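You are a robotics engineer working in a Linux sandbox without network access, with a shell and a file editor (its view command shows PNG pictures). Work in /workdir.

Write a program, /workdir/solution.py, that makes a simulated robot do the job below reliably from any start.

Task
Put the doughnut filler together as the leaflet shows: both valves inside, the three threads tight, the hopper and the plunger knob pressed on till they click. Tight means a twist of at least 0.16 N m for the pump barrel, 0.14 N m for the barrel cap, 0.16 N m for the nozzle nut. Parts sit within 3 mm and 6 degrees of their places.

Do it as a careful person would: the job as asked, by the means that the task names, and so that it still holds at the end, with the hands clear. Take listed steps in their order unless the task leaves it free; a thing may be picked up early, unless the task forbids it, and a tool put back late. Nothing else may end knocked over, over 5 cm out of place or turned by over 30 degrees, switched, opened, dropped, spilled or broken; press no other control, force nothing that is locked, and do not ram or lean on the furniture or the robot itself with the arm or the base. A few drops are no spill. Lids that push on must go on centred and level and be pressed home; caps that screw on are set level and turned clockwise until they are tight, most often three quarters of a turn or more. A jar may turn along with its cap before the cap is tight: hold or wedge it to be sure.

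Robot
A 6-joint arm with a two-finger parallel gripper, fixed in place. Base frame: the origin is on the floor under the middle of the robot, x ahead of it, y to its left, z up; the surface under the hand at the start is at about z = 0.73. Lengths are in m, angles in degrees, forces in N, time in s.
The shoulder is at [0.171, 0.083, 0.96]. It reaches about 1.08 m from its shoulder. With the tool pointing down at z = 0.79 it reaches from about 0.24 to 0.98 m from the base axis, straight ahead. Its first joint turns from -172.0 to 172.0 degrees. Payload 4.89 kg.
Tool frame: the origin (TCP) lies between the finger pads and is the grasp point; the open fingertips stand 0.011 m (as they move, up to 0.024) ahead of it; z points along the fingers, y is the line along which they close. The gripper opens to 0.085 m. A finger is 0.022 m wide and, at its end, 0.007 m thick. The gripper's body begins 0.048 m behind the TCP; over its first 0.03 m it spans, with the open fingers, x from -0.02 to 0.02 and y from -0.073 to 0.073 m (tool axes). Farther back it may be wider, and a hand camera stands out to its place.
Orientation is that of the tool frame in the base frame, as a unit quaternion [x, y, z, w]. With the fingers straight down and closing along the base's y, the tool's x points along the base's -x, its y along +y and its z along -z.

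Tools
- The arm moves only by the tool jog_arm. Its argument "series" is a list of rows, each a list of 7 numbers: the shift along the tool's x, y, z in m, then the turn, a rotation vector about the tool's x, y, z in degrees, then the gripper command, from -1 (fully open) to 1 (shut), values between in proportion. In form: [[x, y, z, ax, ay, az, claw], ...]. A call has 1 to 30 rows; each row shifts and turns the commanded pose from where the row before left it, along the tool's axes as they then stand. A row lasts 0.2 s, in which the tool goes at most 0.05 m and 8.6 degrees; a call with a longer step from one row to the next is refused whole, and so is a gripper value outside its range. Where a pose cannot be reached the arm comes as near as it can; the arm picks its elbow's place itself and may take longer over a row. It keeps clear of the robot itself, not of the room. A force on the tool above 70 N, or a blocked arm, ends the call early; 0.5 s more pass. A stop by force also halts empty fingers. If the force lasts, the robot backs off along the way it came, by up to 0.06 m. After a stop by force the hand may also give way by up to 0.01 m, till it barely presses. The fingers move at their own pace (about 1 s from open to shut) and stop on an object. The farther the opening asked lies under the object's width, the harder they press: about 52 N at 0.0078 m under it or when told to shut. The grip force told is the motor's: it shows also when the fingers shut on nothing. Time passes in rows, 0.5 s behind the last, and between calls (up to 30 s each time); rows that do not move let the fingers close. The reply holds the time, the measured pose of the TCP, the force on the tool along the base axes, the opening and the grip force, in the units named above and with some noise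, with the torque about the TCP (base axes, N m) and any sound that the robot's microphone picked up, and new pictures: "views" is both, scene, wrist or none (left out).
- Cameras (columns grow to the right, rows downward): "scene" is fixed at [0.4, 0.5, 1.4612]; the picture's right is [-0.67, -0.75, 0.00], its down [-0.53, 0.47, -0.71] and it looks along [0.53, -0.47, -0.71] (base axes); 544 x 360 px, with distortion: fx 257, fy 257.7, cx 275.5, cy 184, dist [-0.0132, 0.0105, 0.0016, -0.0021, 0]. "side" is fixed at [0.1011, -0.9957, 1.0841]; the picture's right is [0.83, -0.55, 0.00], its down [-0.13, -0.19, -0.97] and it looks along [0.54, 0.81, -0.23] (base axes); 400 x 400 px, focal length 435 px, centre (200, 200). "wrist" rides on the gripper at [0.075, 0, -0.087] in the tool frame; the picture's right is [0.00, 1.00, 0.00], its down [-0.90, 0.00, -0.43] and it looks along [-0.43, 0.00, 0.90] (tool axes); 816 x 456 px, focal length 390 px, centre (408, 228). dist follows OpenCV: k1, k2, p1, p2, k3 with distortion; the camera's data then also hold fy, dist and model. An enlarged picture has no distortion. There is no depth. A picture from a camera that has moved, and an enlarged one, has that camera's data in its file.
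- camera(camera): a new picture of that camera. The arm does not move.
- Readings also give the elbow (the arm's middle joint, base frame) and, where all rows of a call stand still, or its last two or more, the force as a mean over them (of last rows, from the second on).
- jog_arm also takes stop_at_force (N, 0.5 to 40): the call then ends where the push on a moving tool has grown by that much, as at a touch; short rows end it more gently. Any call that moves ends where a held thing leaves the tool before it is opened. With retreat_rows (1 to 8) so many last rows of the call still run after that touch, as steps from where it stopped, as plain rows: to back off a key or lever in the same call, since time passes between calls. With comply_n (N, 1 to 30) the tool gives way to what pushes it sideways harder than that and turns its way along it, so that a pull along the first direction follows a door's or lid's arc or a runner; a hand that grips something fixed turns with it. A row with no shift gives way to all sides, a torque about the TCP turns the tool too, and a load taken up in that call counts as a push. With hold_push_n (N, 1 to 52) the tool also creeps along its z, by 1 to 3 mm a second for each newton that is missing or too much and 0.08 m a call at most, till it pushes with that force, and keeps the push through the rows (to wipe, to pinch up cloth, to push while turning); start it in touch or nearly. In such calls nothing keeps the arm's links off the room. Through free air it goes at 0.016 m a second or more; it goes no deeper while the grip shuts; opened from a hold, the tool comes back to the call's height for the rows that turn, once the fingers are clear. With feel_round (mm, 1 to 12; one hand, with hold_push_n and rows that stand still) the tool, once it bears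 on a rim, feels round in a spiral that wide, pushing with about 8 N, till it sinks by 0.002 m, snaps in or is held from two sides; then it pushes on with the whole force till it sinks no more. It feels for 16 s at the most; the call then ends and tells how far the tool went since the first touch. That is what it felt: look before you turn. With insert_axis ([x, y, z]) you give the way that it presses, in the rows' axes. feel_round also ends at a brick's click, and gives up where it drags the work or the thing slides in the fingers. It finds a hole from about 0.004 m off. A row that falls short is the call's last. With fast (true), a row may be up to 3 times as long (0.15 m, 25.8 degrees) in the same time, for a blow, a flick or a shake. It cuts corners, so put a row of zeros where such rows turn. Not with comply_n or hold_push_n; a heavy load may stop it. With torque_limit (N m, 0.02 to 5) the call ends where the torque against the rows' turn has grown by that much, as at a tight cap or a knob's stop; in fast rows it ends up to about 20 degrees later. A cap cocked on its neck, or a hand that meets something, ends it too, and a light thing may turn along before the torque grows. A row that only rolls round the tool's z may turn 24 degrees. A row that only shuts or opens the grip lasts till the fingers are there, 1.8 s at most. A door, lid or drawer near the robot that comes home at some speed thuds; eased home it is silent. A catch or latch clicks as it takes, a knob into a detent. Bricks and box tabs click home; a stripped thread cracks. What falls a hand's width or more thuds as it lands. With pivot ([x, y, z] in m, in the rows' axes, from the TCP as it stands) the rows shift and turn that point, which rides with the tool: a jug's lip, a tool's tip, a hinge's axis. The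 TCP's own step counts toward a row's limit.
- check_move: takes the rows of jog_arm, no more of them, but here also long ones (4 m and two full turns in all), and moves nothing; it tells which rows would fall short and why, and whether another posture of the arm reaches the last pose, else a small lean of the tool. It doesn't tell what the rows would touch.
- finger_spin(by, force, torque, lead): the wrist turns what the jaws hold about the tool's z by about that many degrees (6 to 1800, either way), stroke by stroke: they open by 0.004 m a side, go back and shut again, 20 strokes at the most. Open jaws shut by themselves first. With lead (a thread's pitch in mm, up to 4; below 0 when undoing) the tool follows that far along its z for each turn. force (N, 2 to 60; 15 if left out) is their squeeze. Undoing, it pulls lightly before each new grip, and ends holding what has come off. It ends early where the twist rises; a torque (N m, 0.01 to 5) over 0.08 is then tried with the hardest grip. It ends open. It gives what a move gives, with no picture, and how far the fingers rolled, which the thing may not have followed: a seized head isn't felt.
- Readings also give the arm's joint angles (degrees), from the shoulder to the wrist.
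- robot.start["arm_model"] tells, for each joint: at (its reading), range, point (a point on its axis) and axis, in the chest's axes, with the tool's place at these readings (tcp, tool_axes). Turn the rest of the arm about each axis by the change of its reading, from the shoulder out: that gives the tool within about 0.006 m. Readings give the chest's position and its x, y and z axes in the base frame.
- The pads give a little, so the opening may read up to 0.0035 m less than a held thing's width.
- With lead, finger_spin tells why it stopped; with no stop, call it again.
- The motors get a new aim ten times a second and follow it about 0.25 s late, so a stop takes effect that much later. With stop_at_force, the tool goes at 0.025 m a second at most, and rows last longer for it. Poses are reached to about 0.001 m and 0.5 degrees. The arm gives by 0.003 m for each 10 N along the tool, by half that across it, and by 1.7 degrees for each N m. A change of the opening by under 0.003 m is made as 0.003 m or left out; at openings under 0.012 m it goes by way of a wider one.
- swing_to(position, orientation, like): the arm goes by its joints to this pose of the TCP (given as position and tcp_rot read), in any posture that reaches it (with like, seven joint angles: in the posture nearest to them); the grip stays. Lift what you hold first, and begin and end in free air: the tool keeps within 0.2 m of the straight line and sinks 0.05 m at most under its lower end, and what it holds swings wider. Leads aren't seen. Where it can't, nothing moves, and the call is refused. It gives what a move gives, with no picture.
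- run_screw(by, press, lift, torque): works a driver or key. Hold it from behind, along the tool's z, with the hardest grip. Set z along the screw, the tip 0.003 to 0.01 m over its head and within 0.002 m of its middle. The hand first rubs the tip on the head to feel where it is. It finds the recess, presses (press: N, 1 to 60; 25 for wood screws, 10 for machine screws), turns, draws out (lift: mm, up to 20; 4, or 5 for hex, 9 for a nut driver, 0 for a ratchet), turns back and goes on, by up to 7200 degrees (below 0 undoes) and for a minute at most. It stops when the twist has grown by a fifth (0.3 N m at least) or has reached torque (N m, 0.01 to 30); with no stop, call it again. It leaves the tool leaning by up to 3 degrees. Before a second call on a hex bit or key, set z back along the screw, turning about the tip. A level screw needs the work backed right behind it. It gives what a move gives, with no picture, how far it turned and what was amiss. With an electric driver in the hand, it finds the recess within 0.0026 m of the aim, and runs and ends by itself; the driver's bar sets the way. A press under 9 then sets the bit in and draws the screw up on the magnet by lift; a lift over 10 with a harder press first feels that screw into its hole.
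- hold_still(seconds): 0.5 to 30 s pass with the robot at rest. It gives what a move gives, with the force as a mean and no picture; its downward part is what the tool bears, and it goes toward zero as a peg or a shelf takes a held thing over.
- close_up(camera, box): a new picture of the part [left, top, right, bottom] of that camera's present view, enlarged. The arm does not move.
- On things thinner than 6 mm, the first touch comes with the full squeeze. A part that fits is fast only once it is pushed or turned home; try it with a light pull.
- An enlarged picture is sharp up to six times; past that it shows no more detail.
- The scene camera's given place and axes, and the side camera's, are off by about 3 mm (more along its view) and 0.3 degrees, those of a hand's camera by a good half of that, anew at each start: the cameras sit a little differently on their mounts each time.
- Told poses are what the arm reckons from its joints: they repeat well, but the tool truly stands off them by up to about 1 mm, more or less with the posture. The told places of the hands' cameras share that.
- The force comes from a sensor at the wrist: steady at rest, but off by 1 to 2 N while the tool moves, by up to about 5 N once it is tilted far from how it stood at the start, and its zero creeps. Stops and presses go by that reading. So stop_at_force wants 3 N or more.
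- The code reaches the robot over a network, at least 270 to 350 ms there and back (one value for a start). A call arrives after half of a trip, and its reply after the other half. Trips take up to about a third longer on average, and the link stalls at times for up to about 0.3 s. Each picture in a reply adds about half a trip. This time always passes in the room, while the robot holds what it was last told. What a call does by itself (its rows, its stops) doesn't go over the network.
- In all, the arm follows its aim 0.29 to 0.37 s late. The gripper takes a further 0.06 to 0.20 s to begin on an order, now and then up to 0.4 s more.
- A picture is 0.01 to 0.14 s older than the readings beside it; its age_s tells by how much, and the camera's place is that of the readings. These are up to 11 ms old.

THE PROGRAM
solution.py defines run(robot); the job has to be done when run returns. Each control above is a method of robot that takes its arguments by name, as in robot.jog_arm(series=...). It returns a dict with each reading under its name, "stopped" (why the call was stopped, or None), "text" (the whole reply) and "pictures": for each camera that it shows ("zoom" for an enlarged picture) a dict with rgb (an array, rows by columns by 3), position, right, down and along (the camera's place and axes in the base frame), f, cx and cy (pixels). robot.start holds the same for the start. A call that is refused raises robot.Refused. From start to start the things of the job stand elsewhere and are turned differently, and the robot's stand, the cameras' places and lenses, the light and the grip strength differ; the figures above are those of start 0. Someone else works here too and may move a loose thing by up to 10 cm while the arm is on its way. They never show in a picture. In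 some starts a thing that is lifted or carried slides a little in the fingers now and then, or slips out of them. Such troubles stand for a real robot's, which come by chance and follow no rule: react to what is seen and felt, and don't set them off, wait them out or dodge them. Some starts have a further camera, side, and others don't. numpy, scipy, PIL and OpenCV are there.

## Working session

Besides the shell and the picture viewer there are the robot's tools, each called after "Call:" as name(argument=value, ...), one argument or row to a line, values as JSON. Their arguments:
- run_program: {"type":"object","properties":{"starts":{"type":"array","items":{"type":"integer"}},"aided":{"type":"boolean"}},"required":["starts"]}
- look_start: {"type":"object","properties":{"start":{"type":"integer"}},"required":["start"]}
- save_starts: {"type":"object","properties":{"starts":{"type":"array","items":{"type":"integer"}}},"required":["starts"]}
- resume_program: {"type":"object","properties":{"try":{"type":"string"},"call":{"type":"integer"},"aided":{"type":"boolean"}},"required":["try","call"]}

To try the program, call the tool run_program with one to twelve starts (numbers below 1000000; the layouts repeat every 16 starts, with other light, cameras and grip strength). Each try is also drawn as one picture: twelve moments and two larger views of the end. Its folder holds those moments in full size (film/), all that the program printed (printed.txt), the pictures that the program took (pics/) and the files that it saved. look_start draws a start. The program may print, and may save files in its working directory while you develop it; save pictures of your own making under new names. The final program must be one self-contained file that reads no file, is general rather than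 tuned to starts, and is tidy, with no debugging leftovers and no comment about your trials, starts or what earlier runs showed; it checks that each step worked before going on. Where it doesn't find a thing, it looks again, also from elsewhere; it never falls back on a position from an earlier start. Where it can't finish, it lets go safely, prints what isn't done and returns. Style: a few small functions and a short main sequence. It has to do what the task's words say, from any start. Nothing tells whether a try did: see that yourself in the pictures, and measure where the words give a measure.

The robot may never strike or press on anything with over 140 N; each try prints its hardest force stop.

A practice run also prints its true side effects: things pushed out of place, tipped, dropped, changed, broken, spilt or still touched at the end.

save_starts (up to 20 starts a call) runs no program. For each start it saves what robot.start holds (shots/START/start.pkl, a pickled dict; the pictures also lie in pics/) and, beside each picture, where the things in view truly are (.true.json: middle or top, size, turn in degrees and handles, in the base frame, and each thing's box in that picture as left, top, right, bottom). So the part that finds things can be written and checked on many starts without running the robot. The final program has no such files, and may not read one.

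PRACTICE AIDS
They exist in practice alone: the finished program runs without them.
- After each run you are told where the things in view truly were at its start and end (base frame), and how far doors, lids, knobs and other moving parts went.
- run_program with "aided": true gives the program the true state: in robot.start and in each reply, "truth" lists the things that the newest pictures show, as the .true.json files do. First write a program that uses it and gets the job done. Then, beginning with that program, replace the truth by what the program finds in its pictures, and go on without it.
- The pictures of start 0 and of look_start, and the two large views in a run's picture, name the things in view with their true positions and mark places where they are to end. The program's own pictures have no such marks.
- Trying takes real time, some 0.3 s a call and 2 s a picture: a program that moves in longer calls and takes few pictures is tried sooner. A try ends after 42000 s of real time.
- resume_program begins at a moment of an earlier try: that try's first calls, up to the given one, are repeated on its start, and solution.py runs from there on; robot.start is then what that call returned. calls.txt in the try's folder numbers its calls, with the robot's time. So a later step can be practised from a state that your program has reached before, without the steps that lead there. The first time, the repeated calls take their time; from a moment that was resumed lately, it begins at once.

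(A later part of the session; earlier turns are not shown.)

```bash
cd /workdir; cat src/00_geometry* src/10_parts* src/20_vision*
```

```text
"""Puts the doughnut filler together, finding and checking every part with the wrist camera."""
from collections import namedtuple
from contextlib import suppress
from functools import cache, lru_cache
from itertools import islice, product

import cv2
import numpy as np
from scipy.spatial.transform import Rotation

MM = 1e-3
UP = np.array([0.0, 0.0, 1.0])
BENCH = 0.73


class Trouble(Exception):
    """A step did not work."""


# ---------------------------------------------------------------- frames (4 x 4 matrices)

def unit(v):
    return v / (np.linalg.norm(v, axis=-1, keepdims=True) + 1e-12)


def frame(place=(0, 0, 0), turn=(0, 0, 0)):
    """A shift in metres after a turn, given as a rotation vector in degrees."""
    T = np.eye(4)
    T[:3, :3] = Rotation.from_rotvec(np.array(turn, float), degrees=True).as_matrix()
    T[:3, 3] = place
    return T


def about(point, turn):
    return frame(point, turn) @ frame(-np.asarray(point))


def raised(T, height):
    return frame(UP * height) @ T


def apply(T, points):
    return points @ T[:3, :3].T + T[:3, 3]


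def inverse(T):
    return np.linalg.inv(T)


def turn_of(T):
    return Rotation.from_matrix(T[:3, :3]).as_rotvec(degrees=True)


def bearing(v):
    return np.degrees(np.arctan2(v[1], v[0]))


def distance(a, b):
    return np.linalg.norm(a - b)


def wrap(angle):
    return (angle + 180) % 360 - 180


def angle_between(a, b):
    return np.degrees(np.arccos(np.clip(unit(a) @ unit(b), -1, 1)))


def tool_at(place, yaw, lean=0):
    """Fingers down and the camera behind them as seen along yaw; lean swings the fingers ahead."""
    return frame(place, (0, 0, yaw)) @ frame(turn=(0, 180 - lean, 0))


def between(A, B, step, angle):
    """Evenly spaced poses from just after A up to B."""
    shift, turn = B[:3, 3] - A[:3, 3], turn_of(inverse(A) @ B)
    n = max(1, int(np.ceil(max(np.linalg.norm(shift) / step, np.linalg.norm(turn) / angle) - 1e-6)))
    return [frame(shift * k / n) @ A @ frame(turn=turn * k / n) for k in range(1, n + 1)]


# ---------------------------------------------------------------- solids (given in mm)

class Lathe:
    """A body of revolution about z; its outline lists (radius, height) corners."""

    def __init__(self, outline, x=0):
        self.outline = np.array(outline) * MM
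        self.origin = np.array([x * MM, 0, 0])
        self.sides = list(zip(self.outline, np.roll(self.outline, -1, 0)))

    def ring(self, r, z, angles):
        return np.stack(np.broadcast_arrays(r * np.cos(angles), r * np.sin(angles), z), -1) + self.origin

    def hides(self, points, eye):
        """Whether the way from each point to the eye crosses the surface."""
        p, d = points - self.origin, eye - points
        hidden = np.zeros(len(p), bool)
        for (r, z), (r2, z2) in self.sides:
            slope = (r2 - r) / (z2 - z or 1e-6)
            radius, growth = r + slope * (p[:, 2] - z), slope * d[:, 2]
            a = d[:, 0] ** 2 + d[:, 1] ** 2 - growth ** 2
            b = p[:, 0] * d[:, 0] + p[:, 1] * d[:, 1] - radius * growth
            square = b ** 2 - a * (p[:, 0] ** 2 + p[:, 1] ** 2 - radius ** 2)
            for t in (-b + np.outer((-1, 1), np.sqrt(np.abs(square)))) / (a + 1e-15):
                share = (p[:, 2] + t * d[:, 2] - z) / (z2 - z or 1e-6)
                hidden |= (square > 0) & (t > 0.003) & (t < 1) & (share > 0) & (share < 1)
        return hidden

    @cache
    def skin(self, gap):
        return np.vstack([self.ring(r, z, np.linspace(0, 2 * np.pi, int(2 * np.pi * r / gap) + 2))
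                          for a, b in self.sides for r, z in np.linspace(a, b, int(np.hypot(*(b - a)) / gap) + 2)])

    def edges(self, eye):
        """Points and tangents of the corner circles and of the outline lines seen from the eye."""
        eye = eye - self.origin
        for (r, z), (r2, z2) in self.sides:
            if r > 0:
                angles = np.linspace(0, 2 * np.pi, int(np.clip(6000 * r, 30, 100)), endpoint=False)
                yield self.ring(r, z, angles), self.ring(1, 0, angles + np.pi / 2) - self.origin
            if r > 0 and abs(z2 - z) > 2 * MM:
                cosine = (r + (r2 - r) * (eye[2] - z) / (z2 - z)) / np.hypot(*eye[:2])
                for side in (-1, 1) if abs(cosine) < 1 else ():
                    angle = np.arctan2(eye[1], eye[0]) + side * np.arccos(cosine)
                    yield line(self.ring(r, z, angle), self.ring(r2, z2, angle), 1.2 * MM)


class Box:
    def __init__(self, x, y, z):
        self.low, self.high = np.sort([x, y, z]).T * MM
        self.corners = np.array([(a, b, c) for a in x for b in y for c in z]) * MM

    def hides(self, points, eye):
        enters, leaves = np.sort([(self.low - points) / (eye - points), (self.high - points) / (eye - points)], 0)
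        return (np.maximum(enters.max(1), 0) + 0.002 < leaves.min(1)) & (leaves.min(1) < 1)

    @cache
    def skin(self, gap):
        axes = [np.linspace(a, b, int((b - a) / gap) + 2) for a, b in zip(self.low, self.high)]
        points = np.stack(np.meshgrid(*axes), -1).reshape(-1, 3)
        return points[((points == self.low) | (points == self.high)).any(1)]

    def edges(self, eye):
        pairs = [(i, i + bit) for i in range(8) for bit in (1, 2, 4) if not i & bit]
        return [line(self.corners[i], self.corners[j], 5 * MM) for i, j in pairs]


def line(a, b, gap):
    n = int(np.linalg.norm(b - a) / gap) + 2
    return a + np.outer((np.arange(n) + 0.5) / n, b - a), np.tile(unit(b - a), (n, 1))


@cache
def hand_solids(gap):
    """The gripper, so many mm open, with its camera, in the tool frame."""
    half, tip = gap / 2, fingertip(gap * MM) / MM
    solids = [Box((-20, 20), (-55 - 0.45 * half, 55 + 0.45 * half), (-95, -48)), Box((-40, 40), (-40, 40), (-200, -95)),
              Box((-56, -30), (-15, 15), (-120, -78)), Box((38, 102), (-16, 16), (-125, -78))]
    for side in (-1, 1):
        solids += [Box((-11, 11), (side * (half + 0.3), side * (half + 7.5)), (tip - 38, tip)),
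                   Box((-11, 11), (side * (half + 7), side * (half + 13)), (tip - 38, tip - 6)),
                   Box((-20, 20), (side * (half + 2), side * (half + 32)), (-48, tip - 36))]
    return solids


def fingertip(opening):
    """How far the fingertips stand ahead of the TCP."""
    return np.sqrt(0.057 ** 2 - (opening / 2 - 0.005) ** 2) - 0.0327


# ---------------------------------------------------------------- the things on the bench

HOPPER_PORT, BOSS, NOZZLE_PORT = -88, 0, 72
SEAT = [(5.5, 49), (4.6, 48.1), (4.6, 40)]

SOLIDS = {
    "base": [Box((-131.3, 107.3), (-59.2, 59.2), (0, 10)), Box((-118, 94.2), (-29.1, 29.1), (10, 40)),
             Lathe([(21, 40), (21, 60.6), (17, 61), (15.4, 59.4), (15.4, 49)] + SEAT, HOPPER_PORT),
             Lathe([(0, 40), (13, 40), (13, 48.7), (11.7, 50), (0, 50)], BOSS),
             Lathe([(15.9, 40), (15.9, 54.7), (12.7, 55), (11.9, 54.2), (11.9, 49)] + SEAT, NOZZLE_PORT)],
    "valve": [Lathe([(0, 0), (3.1, 0), (3.9, 0.9), (3.9, 8.3), (10.9, 8.3), (10.9, 11.4), (5.9, 11.4), (5.9, 33.5),
                     (4.4, 36), (0, 36)])],
    "nozzle": [Lathe([(10, 0), (15.5, 0), (15.5, 2.7), (12.2, 2.7), (12.2, 23), (3.8, 31.8), (3.8, 80), (2.6, 84),
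                      (0, 84), (0, 30), (10, 21)])],
    "nut": [Lathe([(16.6, 0), (20.9, 0), (20.9, 15.3), (20.4, 16), (13.4, 16), (12.7, 14.7), (12.7, 12.4),
                   (16.6, 12.4)])],
    "barrel": [Lathe([(15, 0), (19, 0), (19, 20), (19.5, 20), (19.5, 50), (19, 50), (19, 75), (15, 75), (13.8, 73.8),
                      (13.8, 1.2)])],
    "piston": [Lathe([(0, 0), (12.7, 0), (12.7, 13.4), (4.9, 13.4), (4.9, 113.4), (3.7, 115), (0, 115)])],
    "cap": [Lathe([(19.4, 0), (24, 0), (24, 15.4), (23.5, 16), (6.4, 16), (5.4, 14.5), (5.4, 12), (19.4, 12)])],
    "spring": [Lathe([(6.1, 0), (8.4, 0), (8.4, 30), (6.1, 30)])],
    "knob": [Lathe([(5, 0), (12, 0), (12, 15.1), (19.8, 15.1), (19.8, 24.3), (18.3, 26.3), (0, 29), (0, 12), (5, 12)])],
    "hopper": [Lathe([(11.8, 0), (15, 0), (15, 11.7), (21, 11.7), (21, 32.7), (47, 71.4), (47, 130.2), (47.7, 131),
                      (45.3, 131), (45.3, 72.4), (18.5, 33.1), (11.8, 33.1)])],
    "lid": [Lathe([(0, 0), (42, 0), (42, 6.5), (49, 6.5), (49, 9.7), (8.2, 12), (8.2, 19.3), (12.6, 19.3), (12.6, 33),
                   (0, 34)])],
    "holder": [Lathe([(0, 0), (26, 0), (26, 4), (18, 4), (18, 22), (14.5, 22), (14.5, 4), (0, 4)])],
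    "board": [Box((-65, 65), (-100, 100), (0, 18))],
    "pump": [Lathe([(0, 40), (24, 40), (24, 182), (0, 182)], BOSS),
             Lathe([(0, 40), (5, 40), (5, 139), (0, 139)], NOZZLE_PORT)],
    "ribs": [Lathe([(0, 20), (19.4, 20)]), Lathe([(0, 50), (19.4, 50)])],
    "leaflet": [Box((-1, 1), (-210, 210), (0, 300))],
}


class Thing:
    def __init__(self, kind, pose, solids=None):
        self.kind, self.pose, self.solids = kind, pose, solids or SOLIDS[kind]

    @property
    def axis(self):
        return self.pose[:3, 2]

    @property
    def upright(self):
        return self.axis[2] > 0.97

    @property
    def top(self):
        return self.skin(0.01)[:, 2].max()

    @property
    def middle(self):
        skin = self.solids[0].skin(0.05)
        middle = (skin.min(0) + skin.max(0)) / 2
        return apply(self.pose, middle * UP if isinstance(self.solids[0], Lathe) else middle)

    @property
    def size(self):
        return np.ptp(self.solids[0].skin(0.05), axis=0).max()

    def at(self, height, x=0):
        """The point on the axis so many mm above the foot."""
        return apply(self.pose, np.array([x, 0, height]) * MM)

    def hides(self, points, eye):
        points, eye = apply(inverse(self.pose), points), apply(inverse(self.pose), eye)
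        return np.any([solid.hides(points, eye) for solid in self.solids], 0)

    def skin(self, gap):
        return apply(self.pose, np.vstack([solid.skin(gap) for solid in self.solids]))

    def edges(self, eye):
        eye = apply(inverse(self.pose), eye)
        points, tangents = map(np.vstack, zip(*[edge for solid in self.solids for edge in solid.edges(eye)]))
        return apply(self.pose, points), tangents @ self.pose[:3, :3].T


# ---------------------------------------------------------------- fitting a thing's edges to pictures

def camera_pose(picture):
    axes = np.column_stack([picture["right"], picture["down"], picture["along"]])
    return frame(picture["position"], Rotation.from_matrix(axes).as_rotvec(degrees=True))


class View:
    """A picture without distortion, with the camera's pose and the hand that hides part of it."""

    def __init__(self, picture, pose, hand=()):
        self.rgb, self.pose, self.hand = picture["rgb"], pose, hand
        f, cx, cy = picture["f"], picture["cx"] - 0.5, picture["cy"] - 0.5
        self.lens = np.array([[f, 0, cx], [0, f, cy], [0, 0, 1]])

    @property
    def eye(self):
        return self.pose[:3, 3]

    @property
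    def projection(self):
        return self.lens @ inverse(self.pose)[:3]

    def pixels(self, points):
        p = apply(self.projection, points)
        return np.float32(p[..., :2] / np.maximum(p[..., 2:], 1e-3))

    def pixel_size(self, point):
        return np.linalg.norm(point - self.eye) / self.lens[0, 0]

    def shows(self, points):
        uv = self.pixels(points)
        return ((uv > 3) & (uv < np.array(self.rgb.shape[1::-1]) - 4)).all(-1)

    def cover(self, things, grow):
        """Mask of the pixels that these things take up."""
        mask = np.zeros(self.rgb.shape[:2], np.uint8)
        for thing in things:
            for solid in thing.solids:
                points = apply(thing.pose, solid.skin(0.01))
                ahead = points[(points - self.eye) @ self.pose[:3, 2] > 0.02]
                if len(ahead):
                    cv2.fillConvexPoly(mask, cv2.convexHull(np.int32(self.pixels(ahead))), 1)
        return cv2.dilate(mask, np.ones((2 * grow + 1,) * 2)) > 0

    @lru_cache(16)
    def slopes(self, blur):
        """The products of the picture's gradients, in units of its grain."""
        tone = cv2.GaussianBlur(np.sqrt(np.float32(self.rgb) + 4), (0, 0), blur)
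        dy, dx = np.gradient(tone, axis=(0, 1))
        tensor = np.dstack([cv2.transform(term, np.ones((1, 3))) for term in (dx * dx, dx * dy, dy * dy)])
        return tensor / np.float32(np.percentile(tensor[..., 0] + tensor[..., 2], 35) * 10 + (0.06 / blur) ** 2)

    def edge_strength(self, points, tangents, spots, blur):
        """How clearly edges run at spots[i] the way the edge at points[i] does."""
        tx, ty = unit(self.pixels(points + tangents * MM) - self.pixels(points)).T[..., None]
        slopes = cv2.remap(self.slopes(max(1, round(blur))), self.pixels(spots), None, cv2.INTER_CUBIC)
        xx, xy, yy = slopes.transpose(2, 0, 1)
        along = xx * tx * tx + 2 * xy * tx * ty + yy * ty * ty
        return np.maximum(xx + yy - 5 * along, 0)


def visible_edges(view, thing, others):
    points, tangents = thing.edges(view.eye)
    keep = view.shows(points) & (points[:, 2] > BENCH - 3 * MM)
    for other in [thing, *view.hand[:1], *others]:
        if np.linalg.norm(other.middle - thing.middle) < 0.3:
            keep[keep] = ~other.hides(points[keep], view.eye)
    return points[keep], tangents[keep]


def edge_gaps(view, thing, others, reach):
    """Visible edge points, their normals, the gaps to the edges in the picture, and weights."""
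    points, tangents = visible_edges(view, thing, others)
    if len(points) < 10:
        return np.zeros((0, 3)), np.zeros((0, 3)), np.zeros(0), np.zeros(0)
    normals = unit(np.cross(tangents, view.eye - points))
    pixel = view.pixel_size(points.mean(0))
    steps = np.linspace(-1, 1, 61) * max(2 * reach, 3 * pixel)
    spots = points[:, None] + normals[:, None] * steps[:, None]
    strength = view.edge_strength(points, tangents, spots, reach / pixel / 6)
    clarity = strength / (1 + strength)
    peaks = (strength >= np.roll(strength, 1, 1)) & (strength > np.roll(strength, -1, 1))
    peaks[:, [0, -1]] = False
    best = np.argmax(peaks * clarity * np.exp(-2 * (steps / steps[-1]) ** 2), 1)
    return points, normals, steps[best], (peaks * clarity)[np.arange(len(best)), best]


def robust_solve(jacobian, gaps, weights, scale, prior, so_far):
    """The change that best closes the gaps, where a total change of prior's size is to be expected."""
    change = np.zeros(len(prior))
    for _ in range(6):
        w = weights / (1 + ((gaps - jacobian @ change) / scale) ** 2) / scale ** 2 / 4
        stiffness = jacobian.T * w @ jacobian + np.diag(prior ** -2.0)
        change = np.linalg.solve(stiffness, jacobian.T @ (w * gaps) - so_far / prior ** 2)
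    return change


def motion_rows(points, normals, axes):
    """How far a shift (m) and a turn (degrees) in these axes carry the points along their normals."""
    points, normals = apply(inverse(axes), points), normals @ axes[:3, :3]
    return np.hstack([normals, np.radians(np.cross(points, normals))])


def moved(pose, axes, change):
    return axes @ frame(change[:3], change[3:6]) @ inverse(axes) @ pose


def fit(thing, views, others, axes, play, reaches=(1.5, 0.8, 0.4, 0.3)):
    """Moves the thing onto its edges, by about play (mm, degrees) in the axes; tells the share that match."""
    prior, total = np.array(play) * [MM, MM, MM, 1, 1, 1], np.zeros(6)
    pixel = min(view.pixel_size(thing.at(0)) for view in views)
    for reach in reaches:
        edges = [edge_gaps(view, thing, others, reach * MM) for view in views]
        points, normals, gaps, weights = map(np.concatenate, zip(*edges))
        if len(points) == 0:
            return 0.0
        jacobian = motion_rows(points, normals, axes)
        change = robust_solve(jacobian, gaps, weights, max(reach * MM, pixel) / 2, prior, total)
        thing.pose, total = moved(thing.pose, axes, change), total + change
    misses = (gaps - jacobian @ change) / max(0.5 * MM, pixel)
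    return weights @ np.exp(-misses ** 2) / (len(gaps) + 15 * len(views))


def right_way_round(barrel, views):
    """The barrel's pose, turned end for end if its ribs, which lie nearer to its foot, say so."""
    poses = [barrel.pose, barrel.pose @ about(UP * barrel.size / 2, (180, 0, 0))]
    play = (0.2, 0.2, 0.7, 0.01, 0.01, 0.01)
    return max(poses, key=lambda pose: fit(Thing("ribs", pose), views, [barrel], pose, play, (0.8, 0.4)))


def calibrate(base, views, camera):
    """Fits the base, and the camera's seat on the hand, to views from several sides; gives the seat's correction."""
    prior = np.array([5 * MM, 5 * MM, 1e-6, 1e-3, 1e-3, 3, 2 * MM, 2 * MM, 2.5 * MM, 0.2, 0.2, 0.2])
    mount, total, lens = np.eye(4), np.zeros(12), frame(camera[:3, 3])
    for reach in (3, 2, 1.5, 1, 0.7, 0.5, 0.4, 0.3):
        ports, rows = Thing("base", base.pose, base.solids[2:]), []
        for view in views:
            points, normals, gaps, weights = edge_gaps(view, base if reach > 1 else ports, [], reach * MM)
            rows.append(np.column_stack([motion_rows(points, normals, base.pose),
                                         -motion_rows(points, normals, view.hand[0].pose @ lens), gaps, weights]))
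        rows = np.vstack(rows)
        change = robust_solve(rows[:, :12], rows[:, 12], rows[:, 13], reach * MM / 2, prior, total)
        base.pose, mount, total = moved(base.pose, base.pose, change), moved(mount, lens, change[6:]), total + change
        for view in views:
            view.pose = moved(view.pose, view.hand[0].pose @ lens, change[6:])
    return mount
```

```bash
cd /workdir; cat src/30_survey* src/40_arm* src/50_plan*
```

```text
# ---------------------------------------------------------------- finding the things on the bench

CELL, LAYER = 0.004, 0.008
CORNER, CELLS = np.array([0.0, -0.95, BENCH]), (480, 300)
COLOURS = ["grey", "dark", "red", "brass", "green"]

# Colour, and the tilts at which a thing rests on the bench; the first ones are the usual ones.
LOOKS = {
    "base": ("grey", [0], []), "leaflet": ("grey", [28], []), "board": ("grey", [0], []),
    "hopper": ("grey", [0, 68, 84], [180]), "lid": ("red", [0], [148, 180]), "barrel": ("grey", [0, 90], []),
    "holder": ("grey", [0], []), "cap": ("dark", [0], [90, 180]), "knob": ("red", [0], [64, 90, 180]),
    "nut": ("brass", [0], [90, 180]), "piston": ("grey", [0], [94]), "nozzle": ("grey", [0], [99]),
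    "spring": ("grey", [0], [90]), "valve": ("green", [0], [103]),
}

# Tilts at which a long part may lean on something after a fall.
PROPPED = {"piston": [55, 68, 80, 108], "nozzle": [70, 85, 115], "barrel": [60, 75]}

# Where in another thing a part may stand.
STANDS = {("piston", "holder"): [(0, 0, 4)], ("hopper", "board"): [(13, -45, 6.5), (-13, 45, 6.5)],
          ("valve", "board"): [(13, -45, 4), (-13, 45, 4)]}


def ramp(value, zero, one):
    return np.clip((value - zero) / (one - zero), 0, 1)


def tints(rgb):
    red, green, blue = np.log(np.float32(rgb) + 2).transpose(2, 0, 1)
    return np.dstack([red - green, blue - green, green])


def bench_tint(views):
    samples = np.vstack([tints(view.rgb[::5, ::5]).reshape(-1, 3) for view in views])
    counts, reds, blues = np.histogram2d(samples[:, 0], samples[:, 1], 30, [(-0.6, -0.06), (-0.5, 0.1)])
    i, j = np.unravel_index(counts.argmax(), counts.shape)
    return np.median(samples[np.hypot(samples[:, 0] - reds[i], samples[:, 1] - blues[j]) < 0.08], 0)


def colours(view, bench):
    """How much each pixel is of each of COLOURS, and last, of the bench's colour."""
    red, blue, light = (tints(cv2.GaussianBlur(view.rgb, (0, 0), 0.6)) - bench).transpose(2, 0, 1)
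    shade = ramp(light, -0.2, -1)
    bare = ramp(np.hypot(red + 0.1 * shade, blue + 0.06 * shade), 0.12 + 0.04 * shade, 0.05 + 0.04 * shade)
    grey = (1 - bare) * ramp(np.hypot(red - 0.18, blue - 0.1), 0.28, 0.18)
    return np.float32(np.dstack([grey, grey * ramp(light, 0, -0.4), ramp(red, 0.5, 0.8) * ramp(blue, -0.3, -0.1),
                                 ramp(red, 0.15, 0.3) * ramp(blue, -0.15, -0.45), ramp(red, -0.12, -0.3), bare]))


def has_colour(thing, views, bench):
    """Whether the thing's colour, unless that is grey, shows at its place in the views."""
    colour = COLOURS.index(LOOKS[thing.kind][0])
    shares = (colours(view, bench)[view.cover([thing], 0), colour] for view in views)
    return not colour or np.concatenate(list(shares)).mean() > 0.27


def onto_level(view, image, height):
    """The image as it falls on the grid of cells at a height above the bench."""
    cells = np.array([[CELL, 0, CORNER[0]], [0, CELL, CORNER[1]], [0, 0, BENCH + height], [0, 0, 1]])
    mapping = view.projection @ cells
    level = cv2.warpPerspective(image, mapping, CELLS[::-1], flags=cv2.INTER_LINEAR | cv2.WARP_INVERSE_MAP)
    rows, columns = np.ogrid[:CELLS[0], :CELLS[1]]
    level[mapping[2, 0] * columns + mapping[2, 1] * rows + mapping[2, 2] <= 0] = 0
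    return level


def cells_of(points):
    column, row = np.round((points[..., :2] - CORNER[:2]) / CELL).astype(int).T
    return np.clip(row.T, 0, CELLS[0] - 1), np.clip(column.T, 0, CELLS[1] - 1)


def widened(heights, by):
    size = 2 * round(by / CELL) + 1
    return cv2.dilate(heights, cv2.getStructuringElement(cv2.MORPH_ELLIPSE, (size, size)))


def height_map(things):
    heights = np.zeros(CELLS, np.float32)
    for thing in things:
        skin = thing.skin(0.003)
        np.maximum.at(heights, cells_of(skin), np.float32(skin[:, 2] - BENCH))
    return heights


def floors_of(things):
    return height_map([thing for thing in things if thing.kind in ("base", "board")])


def rest_tilts(kind):
    return LOOKS[kind][1] + LOOKS[kind][2]


def resting(kind, tilt):
    """The thing lying on the bench at this tilt, with its middle over the origin."""
    thing = Thing(kind, frame(turn=(0, tilt, 0)))
    low, high = np.percentile(thing.skin(0.004), (0, 100), 0)
    return frame(-(low + high) / 2 * (1, 1, 0) + UP * (BENCH - low[2])) @ thing.pose


def ring_around(points):
    """Spots just outside these points as seen from above, about as many to each side."""
    corners = points[cv2.convexHull(np.float32(points[:, :2]), returnPoints=False)[:, 0]]
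    sides = zip(corners, np.roll(corners, -1, 0))
    ring = np.vstack([line(a, b, CELL)[0] + 2 * CELL * unit(np.cross(b - a, UP)) for a, b in sides])
    bearings = bearing(((ring - (ring.min(0) + ring.max(0)) / 2)[:, :2] / np.ptp(ring[:, :2], axis=0)).T)
    return ring[[np.argmin(np.abs(wrap(bearings - b))) for b in range(0, 360, 9)]]


def settle(thing, views, others, reaches=(1.5, 0.8, 0.4, 0.3)):
    """Fits a thing that rests on something."""
    play = (5, 5, 0.02, 0.02, 0.02, 5) if abs(thing.axis[2]) > 0.9999 else (5, 5, 0.5, 3, 3, 8)
    return fit(thing, views, others, frame(thing.middle), play, reaches)


def settle_any_way(thing, views, others):
    """Fits a thing that may have toppled, turned over or come to lean on something."""
    floors, heading = floors_of(others), bearing(thing.axis)
    place = thing.middle * (1, 1, 0) + UP * floors[cells_of(thing.middle)]
    tilts = rest_tilts(thing.kind) if thing.kind in GRIPS else []
    ways = {(tilt, heading + turn * (tilt % 180 > 0)) for tilt in tilts for turn in (0, 180)}
    poses = [thing.pose, *(frame(place, UP * turn) @ resting(thing.kind, tilt) for tilt, turn in ways)]
    guesses = [Thing(thing.kind, pose) for pose in poses]
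    scores = [settle(guess, views, others, (4, 2.5, 1.5, 0.8, 0.4)) for guess in guesses]
    leaning, play = Thing(thing.kind, guesses[np.argmax(scores)].pose), (5, 5, 5, 15, 15, 15)
    score = fit(leaning, views, others, frame(leaning.middle), play, (8, 6, 4, 2.5, 1.5, 0.8, 0.4)) - 0.12
    skin = leaning.skin(0.004)
    scores.append(score * (np.mean(skin[:, 2] < BENCH + floors[cells_of(skin)] - 3 * MM) < 0.03))
    thing.pose = [*guesses, leaning][np.argmax(scores)].pose
    if thing.kind == "barrel" and not thing.upright:
        thing.pose = right_way_round(thing, views)
    return max(scores)


class Survey:
    """What several views agree on: the colour of each cell of the space above the bench."""

    def __init__(self, views, bench):
        self.views, self.images = views, []
        sums, best = np.zeros((14, *CELLS, len(COLOURS) + 2), np.float32), 0
        for view in views:
            seen = np.float32(~view.cover(view.hand, 4))[..., None]
            image = np.dstack([colours(view, bench) * seen, seen])
            for k, layer in enumerate(sums):
                layer += onto_level(view, image, k * LAYER)
            best = np.maximum(best, onto_level(view, image, 0)[..., -2:])
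            self.images.append(np.float16(image[..., -2:]))
        sums /= sums[..., -1:] + 0.2
        self.volume, (self.bare, self.seen) = np.moveaxis(sums[..., :-1], -1, 0), np.moveaxis(best, -1, 0)

    def evidence(self, colour, known):
        """How far each cell seems to lie inside, and beside, a thing of this colour; imaginary parts are weights."""
        alike = widened(height_map([o for o in known if LOOKS[o.kind][0] == colour or o.kind == "leaflet"]), CELL) > 0
        taken = widened(height_map(known), CELL) > 0
        inside = (self.volume[COLOURS.index(colour)] + 1j) * np.float32(np.where(alike, 0.1, 1))
        inside[(np.arange(len(inside))[:, None, None] + 0.7) * LAYER < height_map(known)] = 1j - 1
        outside = np.where(taken, np.complex64(0.07 + 0.1j), np.minimum(2 * self.volume[-1], 1) + 1j)
        return np.ascontiguousarray(inside), np.ascontiguousarray(outside)

    def guesses(self, kind, tilt, known, floors):
        """Scores and poses, on the floors, at which the thing has its colour all over and the bench around it."""
        thing, colour = Thing(kind, resting(kind, tilt)), LOOKS[kind][0]
        skin, boxy = np.random.default_rng(0).permutation(thing.skin(0.003)), isinstance(thing.solids[0], Box)
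        skin[:, 2] = np.minimum(skin[:, 2], BENCH + (LAYER if boxy else 0.1))
        inside, outside = self.evidence(colour, known)
        stride = 1 if thing.size < 0.1 else 2
        likely = self.volume[COLOURS.index(colour), :4].max(0) > 0.15
        likely &= widened(self.bare, 0.02 + thing.size / 4) > 0.9
        rows, columns = stride * np.array(np.nonzero((likely | (floors > 0))[::stride, ::stride]))
        layers = np.int32(floors[rows, columns] / LAYER + 0.5)
        cells = np.int32(np.ravel_multi_index((layers, rows, columns), inside.shape))
        turns = np.arange(0, 360, min(10, 1 / thing.size)) if tilt % 180 or boxy else np.zeros(1)
        scores, ring = np.ones((len(turns), len(rows)), np.float32), ring_around(skin)
        for k, turn in enumerate(turns):
            for points, image, power in ((skin[:100], inside, 3 if boxy else 1), (ring, outside, 2)):
                steps = np.round(apply(frame(-UP * BENCH, (0, 0, turn)), points) / (CELL, CELL, LAYER))
                offsets = np.int32(steps @ (1, CELLS[1], CELLS[0] * CELLS[1]))
                mean = image.take(cells[:, None] + offsets, mode="clip").mean(1)
                scores[k] *= np.maximum(mean.real / (mean.imag + 0.07), 0) ** power
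        while scores.size and scores.max() > 0.02:
            k, best = np.unravel_index(scores.argmax(), scores.shape)
            row, column = rows[best], columns[best]
            place = CORNER * (1, 1, 0) + (column * CELL, row * CELL, floors[row, column])
            if kind != "leaflet" or abs(wrap(turns[k] - bearing(place))) < 70:
                yield scores[k, best], frame(place, (0, 0, turns[k])) @ thing.pose
            scores[np.ix_(np.abs(wrap(turns - turns[k])) < 15, np.hypot(rows - row, columns - column) < 4)] = 0

    def match(self, thing, known):
        """Fits the thing to the nearest views; tells the share of its edges that match."""
        views = sorted((v for v in self.views if v.shows(thing.middle)), key=lambda v: v.pixel_size(thing.middle))[:5]
        score = settle(thing, views, known, np.geomspace(2 + min(50 * thing.size, 7), 1, 5)) if views else 0
        return settle(thing, views, known, (4, 3, 2, 1.5, 1)) if score > 0.17 else score

    def find(self, kind, known, fallen=False):
        """The best match for a thing of this kind, and that thing; fallen, it may lie any way and on others."""
        tilts, count = (PROPPED.get(kind, []) + rest_tilts(kind), 60) if fallen else (LOOKS[kind][1], 15)
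        floors = floors_of(known if fallen and kind in GRIPS else [])

        def poses():
            for other in known:
                yield from ((1, other.pose @ frame(np.array(p) * MM)) for p in STANDS.get((kind, other.kind), ()))
            guesses = [guess for tilt in tilts for guess in islice(self.guesses(kind, tilt, known, floors), count)]
            guesses.sort(key=lambda guess: -guess[0])
            yield from ((score / guesses[0][0] if fallen else 1, pose) for score, pose in guesses[:2 * count])
            for (_, best, weight), turn in product(found[:3], (-10, 10, -20, 20)):
                yield weight, about(best.middle, UP * turn) @ best.pose

        found = []
        for weight, pose in poses():
            thing = Thing(kind, pose)
            score = weight * self.match(thing, known)
            if all(distance(thing.middle, other.middle) > 0.015 for other in known):
                found = sorted([*found, (score, thing, weight)], key=lambda f: -f[0])
            if len(found) > 6 and found[0][0] > 0.38:
                break
        return found[0][:2] if found else (0, None)

    def clutter(self, known):
        """Heights of whatever else stands about: nothing stands where some view sees the bench or a known thing."""
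        bare = [np.float32(np.maximum(image[..., 0], view.cover(known, 4) * image[..., 1]))
                for view, image in zip(self.views, self.images)]
        top = np.argwhere(cv2.erode(self.bare, np.ones((5, 5))) > 0.9)[:, ::-1]
        blocked = self.seen > 0.9
        floor = hull_mask([*top, cells_of(np.zeros(3))[::-1]]) & ~hull_mask(top)
        blocked &= ~floor & (widened(np.float32(hull_mask(top)), 0.06) > 0)
        tall = cv2.blur(self.volume[0, 0], (9, 9)) > 0.5
        heights = np.zeros(CELLS, np.float32)
        for height in np.arange(0, 0.3, 0.015):
            blocked &= np.max([onto_level(view, image, height) for view, image in zip(self.views, bare)], 0) < 0.5
            heights += 0.015 * (blocked & (tall | (height < 0.085)))
        return cv2.morphologyEx(heights, cv2.MORPH_OPEN, np.ones((3, 3)))


def hull_mask(cells):
    return cv2.fillConvexPoly(np.zeros(CELLS, np.uint8), cv2.convexHull(np.int32(cells)), 1) > 0


# ---------------------------------------------------------------- the arm

SHOULDER = np.array([0.06, 0.0, 0.96])
WRIST, SIDESTEP, LINK = 0.242, 0.134, 0.1
GIVE = np.array([0.15, 0.15, 0.3]) * MM


def posture(T):
    """Waist angle, reach and height of the wrist, and the three wrist angles for a pose of the tool."""
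    wrist = T[:3, 3] - WRIST * T[:3, 2] - SHOULDER
    reach = np.sqrt(max(wrist[0] ** 2 + wrist[1] ** 2 - SIDESTEP ** 2, 1e-4))
    waist = bearing(wrist) - bearing((reach, SIDESTEP))
    turn = Rotation.from_matrix(tool_at(SHOULDER, waist)[:3, :3].T @ T[:3, :3])
    return np.array([waist, reach, wrist[2], *turn.as_euler("YXZ", degrees=True)])


def pose_of(q):
    turn = Rotation.from_euler("YXZ", q[3:], degrees=True).as_rotvec(degrees=True)
    return tool_at(SHOULDER, q[0]) @ frame((-q[1], SIDESTEP, -q[2]), turn) @ frame(UP * WRIST)


def wrist_links(T):
    """Points along the middle of the wrist and the forearm's end, and how hard the pose is to reach (1: not at all)."""
    waist, reach, height, pitch, roll, spin = posture(T)
    joint = np.array([reach - LINK * np.cos(np.radians(pitch)), 0, height + LINK * np.sin(np.radians(pitch))])
    points = [(reach, SIDESTEP, height), joint + (0, SIDESTEP, 0), joint + (0, SIDESTEP / 2, 0), joint, 0.8 * joint]
    span = np.linalg.norm(joint)
    strain = max(ramp(span, 0.74, 0.805), ramp(span, 0.25, 0.17), ramp(reach, 0.22, 0.14),
                 abs(spin / 172) ** 3, abs(roll / 70) ** 3)
    return apply(frame(SHOULDER, (0, 0, waist)), np.array(points)), strain


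class Arm:
    """The robot, with what it holds. Moves start from the measured pose."""

    def __init__(self, robot):
        self.robot, self.claw = robot, -1.0
        self.held = self.in_hand = None
        self.clicked = False
        self.mount = np.eye(4)
        self.read(robot.start)
        self.camera = inverse(self.pose) @ camera_pose(robot.start["pictures"]["wrist"])

    def read(self, reply):
        self.reply, self.opening, self.force = reply, reply["opening"], np.array(reply["force"])
        sounds = reply["text"].partition("heard:")[2].partition("\n")[0]
        self.clicked = "snap" in sounds or "click" in sounds or self.clicked and "pop" not in sounds
        self.note(frame(reply["position"], Rotation.from_quat(reply["tcp_rot"]).as_rotvec(degrees=True)))

    def note(self, pose):
        self.pose = pose
        if self.held:
            self.held.pose = pose @ self.in_hand

    def hold(self, thing):
        """Notes that the thing rides with the tool, its y axis put along the fingers' closing line."""
        in_hand = inverse(self.pose) @ thing.pose
        self.held, self.in_hand = thing, in_hand @ frame(turn=UP * (bearing(in_hand[1, :2]) - 90))

    def holding(self, pose):
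        """The tool's pose at which the held thing has this pose."""
        return pose @ inverse(self.in_hand)

    @property
    def gripping(self):
        return self.reply["finger_force"] > 8 and self.opening > 1.2 * MM

    def move(self, *poses, step=0.04, angle=8, **options):
        """Goes through the poses in straight lines; tells why it was stopped, if it was."""
        path = [self.pose]
        for pose in poses:
            path += between(path[-1], pose, step, angle)
        shifts = [inverse(a) @ b for a, b in zip(path, path[1:])]
        rows = [[*T[:3, 3].tolist(), *turn_of(T).tolist(), self.claw] for T in shifts]
        for first in range(0, len(rows), 30):
            self.read(self.robot.jog_arm(series=rows[first:first + 30], **options))
            if self.reply["stopped"]:
                return self.reply["stopped"]

    def stay(self, rows=2, **options):
        self.read(self.robot.jog_arm(series=[[0, 0, 0, 0, 0, 0, self.claw]] * rows, **options))

    def turn(self, point, degrees, rate, lead=0.0, **options):
        """Turns clockwise about the upright line through the point, sinking by lead for each turn."""
        rows = max(1, round(abs(degrees) / rate))
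        down = -self.pose[2, :3] * degrees / rows
        row = [*(down * lead / 360).tolist(), *down.tolist(), self.claw]
        self.read(self.robot.jog_arm(series=[row] * rows, pivot=apply(inverse(self.pose), point).tolist(), **options))
        return self.reply["stopped"]

    def push(self, force, **options):
        """Pushes straight down with this force."""
        self.stay(12, hold_push_n=force, insert_axis=(-self.pose[2, :3]).tolist(), **options)

    def load(self, point, readings=1):
        """The force on the resting tool, and the torque about the point."""
        loads = []
        for _ in range(readings):
            self.stay(2)
            loads.append([*self.force, *(self.reply["ft_torque"] + np.cross(self.pose[:3, 3] - point, self.force))])
        return np.mean(loads, 0)

    def relax(self, zero, push=0):
        """Gives way until the tool only pushes down, with this force; zero is the reading in free air."""
        for _ in range(3):
            force = self.load(self.pose[:3, 3])[:3] - zero[:3] - UP * push
            if np.linalg.norm(force) < 2:
                return
            self.move(frame(force * GIVE) @ self.pose)

    def aim(self, pose):
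        """Goes to a nearby pose as exactly as it can."""
        for _ in range(3):
            self.move(pose, pose, pose, step=0.02, angle=4)
            if distance(self.pose[:3, 3], pose[:3, 3]) < 0.35 * MM:
                return

    def fingers(self, opening):
        self.claw = float(np.clip(1 - 2 * opening / 0.085, -1, 1))
        self.stay(3)

    def look(self, point=None, span=0.06):
        """The wrist camera's view, or with a point, the part of it that is so high around that point."""
        self.stay(1)
        if point is None:
            picture = self.robot.camera(camera="wrist")["pictures"]["wrist"]
        else:
            view = View(self.robot.start["pictures"]["wrist"], self.pose @ self.camera)
            size = np.array(view.rgb.shape[1::-1])
            half = size / 2 * np.clip(span / view.pixel_size(point) / size[1], 1 / 6, 1)
            middle = np.clip(view.pixels(point), half, size - half)
            box = np.round([*(middle - half), *(middle + half)]).tolist()
            picture = self.robot.close_up(camera="wrist", box=box)["pictures"]["zoom"]
        self.note(camera_pose(picture) @ inverse(self.camera))
        hand = [Thing("hand", self.pose, hand_solids(round(self.opening / MM)))]
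        if self.held:
            hand.append(Thing(self.held.kind, self.held.pose))
        return View(picture, self.pose @ self.mount @ self.camera, hand)


# ---------------------------------------------------------------- keeping clear of things

GRAZING = 30


def hand_points(opening):
    return np.vstack([solid.skin(0.008) for solid in hand_solids(round(opening / MM))])


class Terrain:
    """The height of what stands on each cell of the bench."""

    def __init__(self, things, clutter):
        self.heights = np.maximum(height_map(things), clutter)
        self.near, self.around, self.far = (widened(self.heights, by) for by in (0.004, 0.02, 0.06))

    def room(self, pose, points, heights):
        """How far the tool could sink before these points of it, or the wrist, touch something."""
        points, links = apply(pose, points), wrist_links(pose)[0]
        gaps = np.r_[points[:, 2] - heights[cells_of(points)], links[:, 2] - self.far[cells_of(links)] - 0.06]
        return gaps.min() - BENCH

    def cost(self, poses, opening):
        """Infinite if the hand can't be at one of the poses, and the lower the more room and ease it has."""
        points, strain = hand_points(opening), max(wrist_links(pose)[1] for pose in poses)
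        overlap = lambda heights: max(0, *(-self.room(pose, points, heights) for pose in poses))
        if strain >= 1 or overlap(self.heights):
            return np.inf
        return 2 * strain + overlap(self.around) / 0.01 + GRAZING * bool(overlap(self.near))

    def way(self, start, goal, points, clearance, low):
        """Poses from start to goal that rise over everything between them; if low, no sooner than they must."""
        a, b = posture(start), posture(goal)
        count = int(np.max(np.abs(b - a) / (2.5, 0.03, 0.03, 5, 5, 7))) + 2
        way = [pose_of(q) for q in np.linspace(a, b, count)]
        needed = np.array([T[2, 3] - self.room(T, points, self.around) + clearance for T in way])
        direct = np.array([T[2, 3] for T in way])
        if low:
            direct[1:-1] = direct.min()
        needed = np.max([needed, np.r_[needed[1:], 0], np.r_[0, needed[:-1]], direct], 0)
        levels = np.minimum(np.maximum.accumulate(needed), np.maximum.accumulate(needed[::-1])[::-1])
        return [raised(T, level - T[2, 3]) for T, level in zip(way, levels)] + [goal]


def cheapest(options, what):
    """The option that costs least, from (cost, option) pairs."""
    cost, option = min(options, key=lambda pair: pair[0], default=(np.inf, None))
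    if cost == np.inf:
        raise Trouble(f"there is no room to {what}")
    return option
```

```bash
cd /workdir; cat src/55_scout*; cat src/59_main*
```

```text
# ---------------------------------------------------------------- getting about and keeping track of things

CERTAIN, SURE, SEEN = 0.42, 0.36, 0.28


def lookouts(offset=0):
    """Poses high over the bench from which the camera sees all of it from several sides."""
    arcs = (0.42, 0, range(-56, 57, 28)), (0.6, -90, range(62, -39, -20)), (0.79, 90, range(-52, 39, 15))
    for radius, turn, bearings in arcs:
        for b in np.array(bearings) + offset:
            yield tool_at(apply(frame((SHOULDER[0], 0, 1.1), UP * b), np.array([radius, 0, 0])), b + turn)


class Bench:
    """What stands on the bench, and the arm that looks at it and moves over it."""

    def __init__(self, robot):
        self.arm, self.things, self.mounted = Arm(robot), [], []
        self.clutter = np.zeros(CELLS, np.float32)
        self.base = self.tint = self.surface = None

    def others(self, *things):
        return [thing for thing in self.things if thing not in things]

    def terrain(self, *without):
        return Terrain(self.others(self.arm.held, *without), self.clutter)

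    def travel(self, goal, clearance=0.04):
        arm, points = self.arm, hand_points(self.arm.opening)
        if arm.held:
            points = np.vstack([points, apply(inverse(arm.pose), arm.held.skin(0.008))])
        stopped = arm.move(*self.terrain().way(arm.pose, goal, points, clearance, low=bool(arm.held)))
        if stopped:
            raise Trouble(stopped)

    def view_from(self, pose, point=None, span=None):
        self.travel(pose)
        return self.arm.look(point, span)

    def views_around(self, point, height, sides, span=None):
        """Views of a point from about these sides, and from at least this height over it."""
        self.arm.fingers(0.085)
        terrain, hand, views = self.terrain(), hand_points(0.085), []
        for side in sides:
            options = []
            for turn, lean in ((turn, lean) for turn in range(-120, 121, 15) for lean in (-15, 0, 15, 30, 45)):
                pose = tool_at(point, bearing(point - SHOULDER) - 12 + side + turn, lean) @ frame((-0.02, 0, -height))
                rise = max(0, 0.03 - terrain.room(pose, hand, terrain.around))
                pose = raised(pose, rise)
                options.append((terrain.cost([pose], 0.085) + abs(turn) / 40 + abs(lean) / 30 + rise / 0.04, pose))
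            views.append(self.view_from(cheapest(options, "look"), point if span else None, span))
        return views

    def inspect(self, thing):
        return self.views_around(thing.middle, thing.size / 2 + 0.05, (-65, 65), thing.size + 0.09)

    def overview(self, offset=0):
        return [self.view_from(pose) for pose in lookouts(offset)]

    def find_base(self):
        """Looks over the bench, from other places too if need be, until it sees the base; gives those views."""
        for offset in (0, 8, -8):
            views = self.overview(offset)
            self.tint = bench_tint(views)
            survey = Survey(views, self.tint)
            score, self.base = survey.find("base", [])
            if score > SEEN:
                self.things, self.clutter = [self.base], survey.clutter([self.base])
                return views
        raise Trouble("the base is not to be found")

    def take_stock(self, kinds):
        """Surveys the bench, sets the camera right on the base and finds a thing of each kind."""
        arm, views = self.arm, self.find_base()
        arm.mount = calibrate(self.base, self.views_around(self.base.at(40, -8), 0.13, (-120, 0, 120)), arm.camera)
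        for view in views:
            view.pose = view.hand[0].pose @ arm.mount @ arm.camera
        survey, doubtful = Survey(views, self.tint), []
        for kind in kinds:
            score, thing = survey.find(kind, self.things)
            if score > SURE:
                self.things.append(thing)
            elif kind in GRIPS or kind == "holder":
                doubtful.append(kind)
        self.clutter, self.surface = survey.clutter(self.things), survey.bare
        for kind in doubtful:
            self.things += filter(None, [self.seek(kind, survey, self.things)])
        self.clutter = survey.clutter(self.things)

    def confirm(self, thing, known):
        """Fits a thing to views from close by; tells how well it matches."""
        views = self.inspect(thing)
        return settle_any_way(thing, views, known) * has_colour(thing, views, self.tint)

    def seek(self, kind, survey, known):
        """Finds a thing in a survey, however it lies, and makes sure of it from close by."""
        tried, found = [], [(SEEN, None)]
        while len(tried) < 3 and found[0][0] < CERTAIN and (guess := survey.find(kind, known + tried, fallen=True)[1]):
            tried.append(Thing(kind, guess.pose))
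            with suppress(Trouble):
                found.append((self.confirm(guess, known), guess))
                if found[-1][0] < CERTAIN:
                    views = self.views_around(tried[-1].middle, 0.16, (-110, 0, 110))
                    score, guess = Survey(views, self.tint).find(kind, known, fallen=True)
                    if score > SEEN / 2:
                        found.append((self.confirm(guess, known), guess))
            found.sort(key=lambda pair: -pair[0])
        return found[0][1]

    def spare(self, kind):
        """A thing of this kind that is not mounted yet; if none is known, it looks over the bench again."""
        thing = next((thing for thing in self.others(*self.mounted) if thing.kind == kind), None)
        if thing is None:
            thing = self.seek(kind, Survey(self.overview(8), self.tint), self.things)
            if thing is None:
                raise Trouble(f"no {kind} is to be found")
            self.things.append(thing)
            self.clutter[widened(height_map([thing]), 0.02) > 0] = 0
        return thing

    def find_again(self, thing):
        """Looks for a thing, and for what it stood in, round its last place and then all over the bench."""
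        place = thing.middle * (1, 1, 0) + BENCH * UP
        stands = [o for o in self.things if (thing.kind, o.kind) in STANDS and distance(o.middle, place) < 0.06]
        for wide in (False, True):
            views = self.overview() if wide else self.views_around(place, 0.26, (-130, -45, 45, 130))
            survey = Survey(views, self.tint)
            for sought in [*stands, thing]:
                found = self.seek(sought.kind, survey, self.others(thing, sought))
                if found:
                    self.shift(sought, found.pose)
            if found:
                return
        raise Trouble(f"the {thing.kind} is not to be found")

    def shift(self, thing, pose):
        """Notes a thing's new pose; the base takes along what is mounted on it."""
        motion = pose @ inverse(thing.pose)
        for rider in [thing, *self.mounted] if thing is self.base else [thing]:
            rider.pose = motion @ rider.pose

    def follow_base(self, views, point, play, reaches):
        """Fits the base to views of a point on it; tells whether it is still there."""
        base = Thing("base", self.base.pose)
        there = fit(base, views, self.others(self.base), frame(point), play, reaches) > SEEN
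        if there:
            self.shift(self.base, raised(base.pose, BENCH - base.at(0)[2]))
        return there

    def free_spots(self, thing):
        """Costs and places of a few spots with room around them, away from the base and not far from the thing."""
        free = (self.terrain(thing).near == 0) & (widened(self.surface, 0.03) > 0.9)
        room = cv2.distanceTransform(np.uint8(free), cv2.DIST_L2, 3) * CELL
        spots = CORNER + np.dstack([*np.indices(CELLS)[::-1], np.zeros(CELLS)]) * CELL
        away = lambda point: np.linalg.norm((spots - point)[..., :2], axis=2)
        costs = (6 * ramp(room, thing.size / 2 + 0.06, 0.02) + 3 * ramp(away(self.base.at(0)), 0.22, 0.1)
                 + 3 * away(thing.middle) + 30 * np.maximum(np.abs(away(SHOULDER) - 0.58) - 0.13, 0))
        costs[room < thing.size / 2 + 0.01] = np.inf
        for _ in range(3):
            spot = spots.reshape(-1, 3)[costs.argmin()]
            yield costs.min(), spot
            costs[away(spot) < 0.08] = np.inf


# ---------------------------------------------------------------- the job

# Heights of the part's foot over the bench (mm): where it meets its mate and where it ends. Lowered with force (N),
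# it may still be slack (mm) above its seat. That is taken up by fix, which turns the hand by up to sweep.
Step = namedtuple("Step", "kind x entry seat force slack fix sweep", defaults=[0])
STEPS = [
    Step("valve", HOPPER_PORT, 61, 41, 6, 6.5, Fitter.press),
    Step("valve", NOZZLE_PORT, 55, 41, 6, 6.5, Fitter.press),
    Step("nozzle", NOZZLE_PORT, 78, 55, 6, 2.5, Fitter.rest),
    Step("nut", NOZZLE_PORT, 139, 46, 6, 7, Fitter.screw, SWEEP + 20),
    Step("barrel", BOSS, 50, 40, 6, 7, Fitter.screw, SWEEP + 20),
    Step("piston", BOSS, 115, 50, 20, 60, Fitter.press),
    Step("cap", BOSS, 165, 105, 6, 6, Fitter.screw, SWEEP + 20),
    Step("spring", BOSS, 165, 121, 4, 2.5, Fitter.rest),
    Step("knob", BOSS, 165, 153, 6, 10, Fitter.snap),
    Step("hopper", HOPPER_PORT, 78, 50.5, 6, 7, Fitter.snap_by_rim),
    Step("lid", HOPPER_PORT, 181.5, 174.3, 6, 5, Fitter.cover),
]


def move_off(fitter, part):
    """Takes a part to a free place; after a mishap it finds the part again."""
    try:
        fitter.look_over(part)
        fitter.take_up(part)
        fitter.set_down()
    except Trouble as trouble:
        print(f"{part.kind}: {trouble}")
        fitter.let_go()
        fitter.find_again(part)


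def make_room(fitter, part):
    """Moves a part off beforehand if it couldn't be taken later."""
    for _ in range(4):
        if fitter.hemmed_in(part):
            move_off(fitter, part)


def mount(fitter, step):
    """Fits one part and checks it; after a mishap it finds the part again and goes on from there."""
    part, placed = fitter.spare(step.kind), False
    for _ in range(10):
        if neighbour := not placed and fitter.in_the_way(part):
            move_off(fitter, neighbour)
        try:
            if not placed or step.fix is Fitter.rest:
                fitter.fetch(part)
                fitter.arm.clicked &= step.fix is Fitter.cover
                fitter.insert(step)
            fixed = step.fix(fitter, part, step)
        except Trouble as trouble:
            print(f"{step.kind}: {trouble}")
            fitter.let_go()
            fixed = False
        placed = fitter.check(part, step)
        if not placed:
            fitter.find_again(part)
        elif fixed and fitter.gap(part, step) < 2.7 and angle_between(part.axis, UP) < 4:
            fitter.mounted.append(part)
            return
    raise Trouble(f"the {step.kind} could not be fitted")


def run(robot):
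    fitter = Fitter(robot)
    try:
        fitter.take_stock([*list(LOOKS)[1:], "valve"])
        make_room(fitter, fitter.spare("hopper"))
        for step in STEPS:
            mount(fitter, step)
    except (Trouble, robot.Refused) as trouble:
        print(f"Stopped: {trouble}. Not done:", ", ".join(step.kind for step in STEPS[len(fitter.mounted):]))
        with suppress(robot.Refused):
            fitter.let_go()
```

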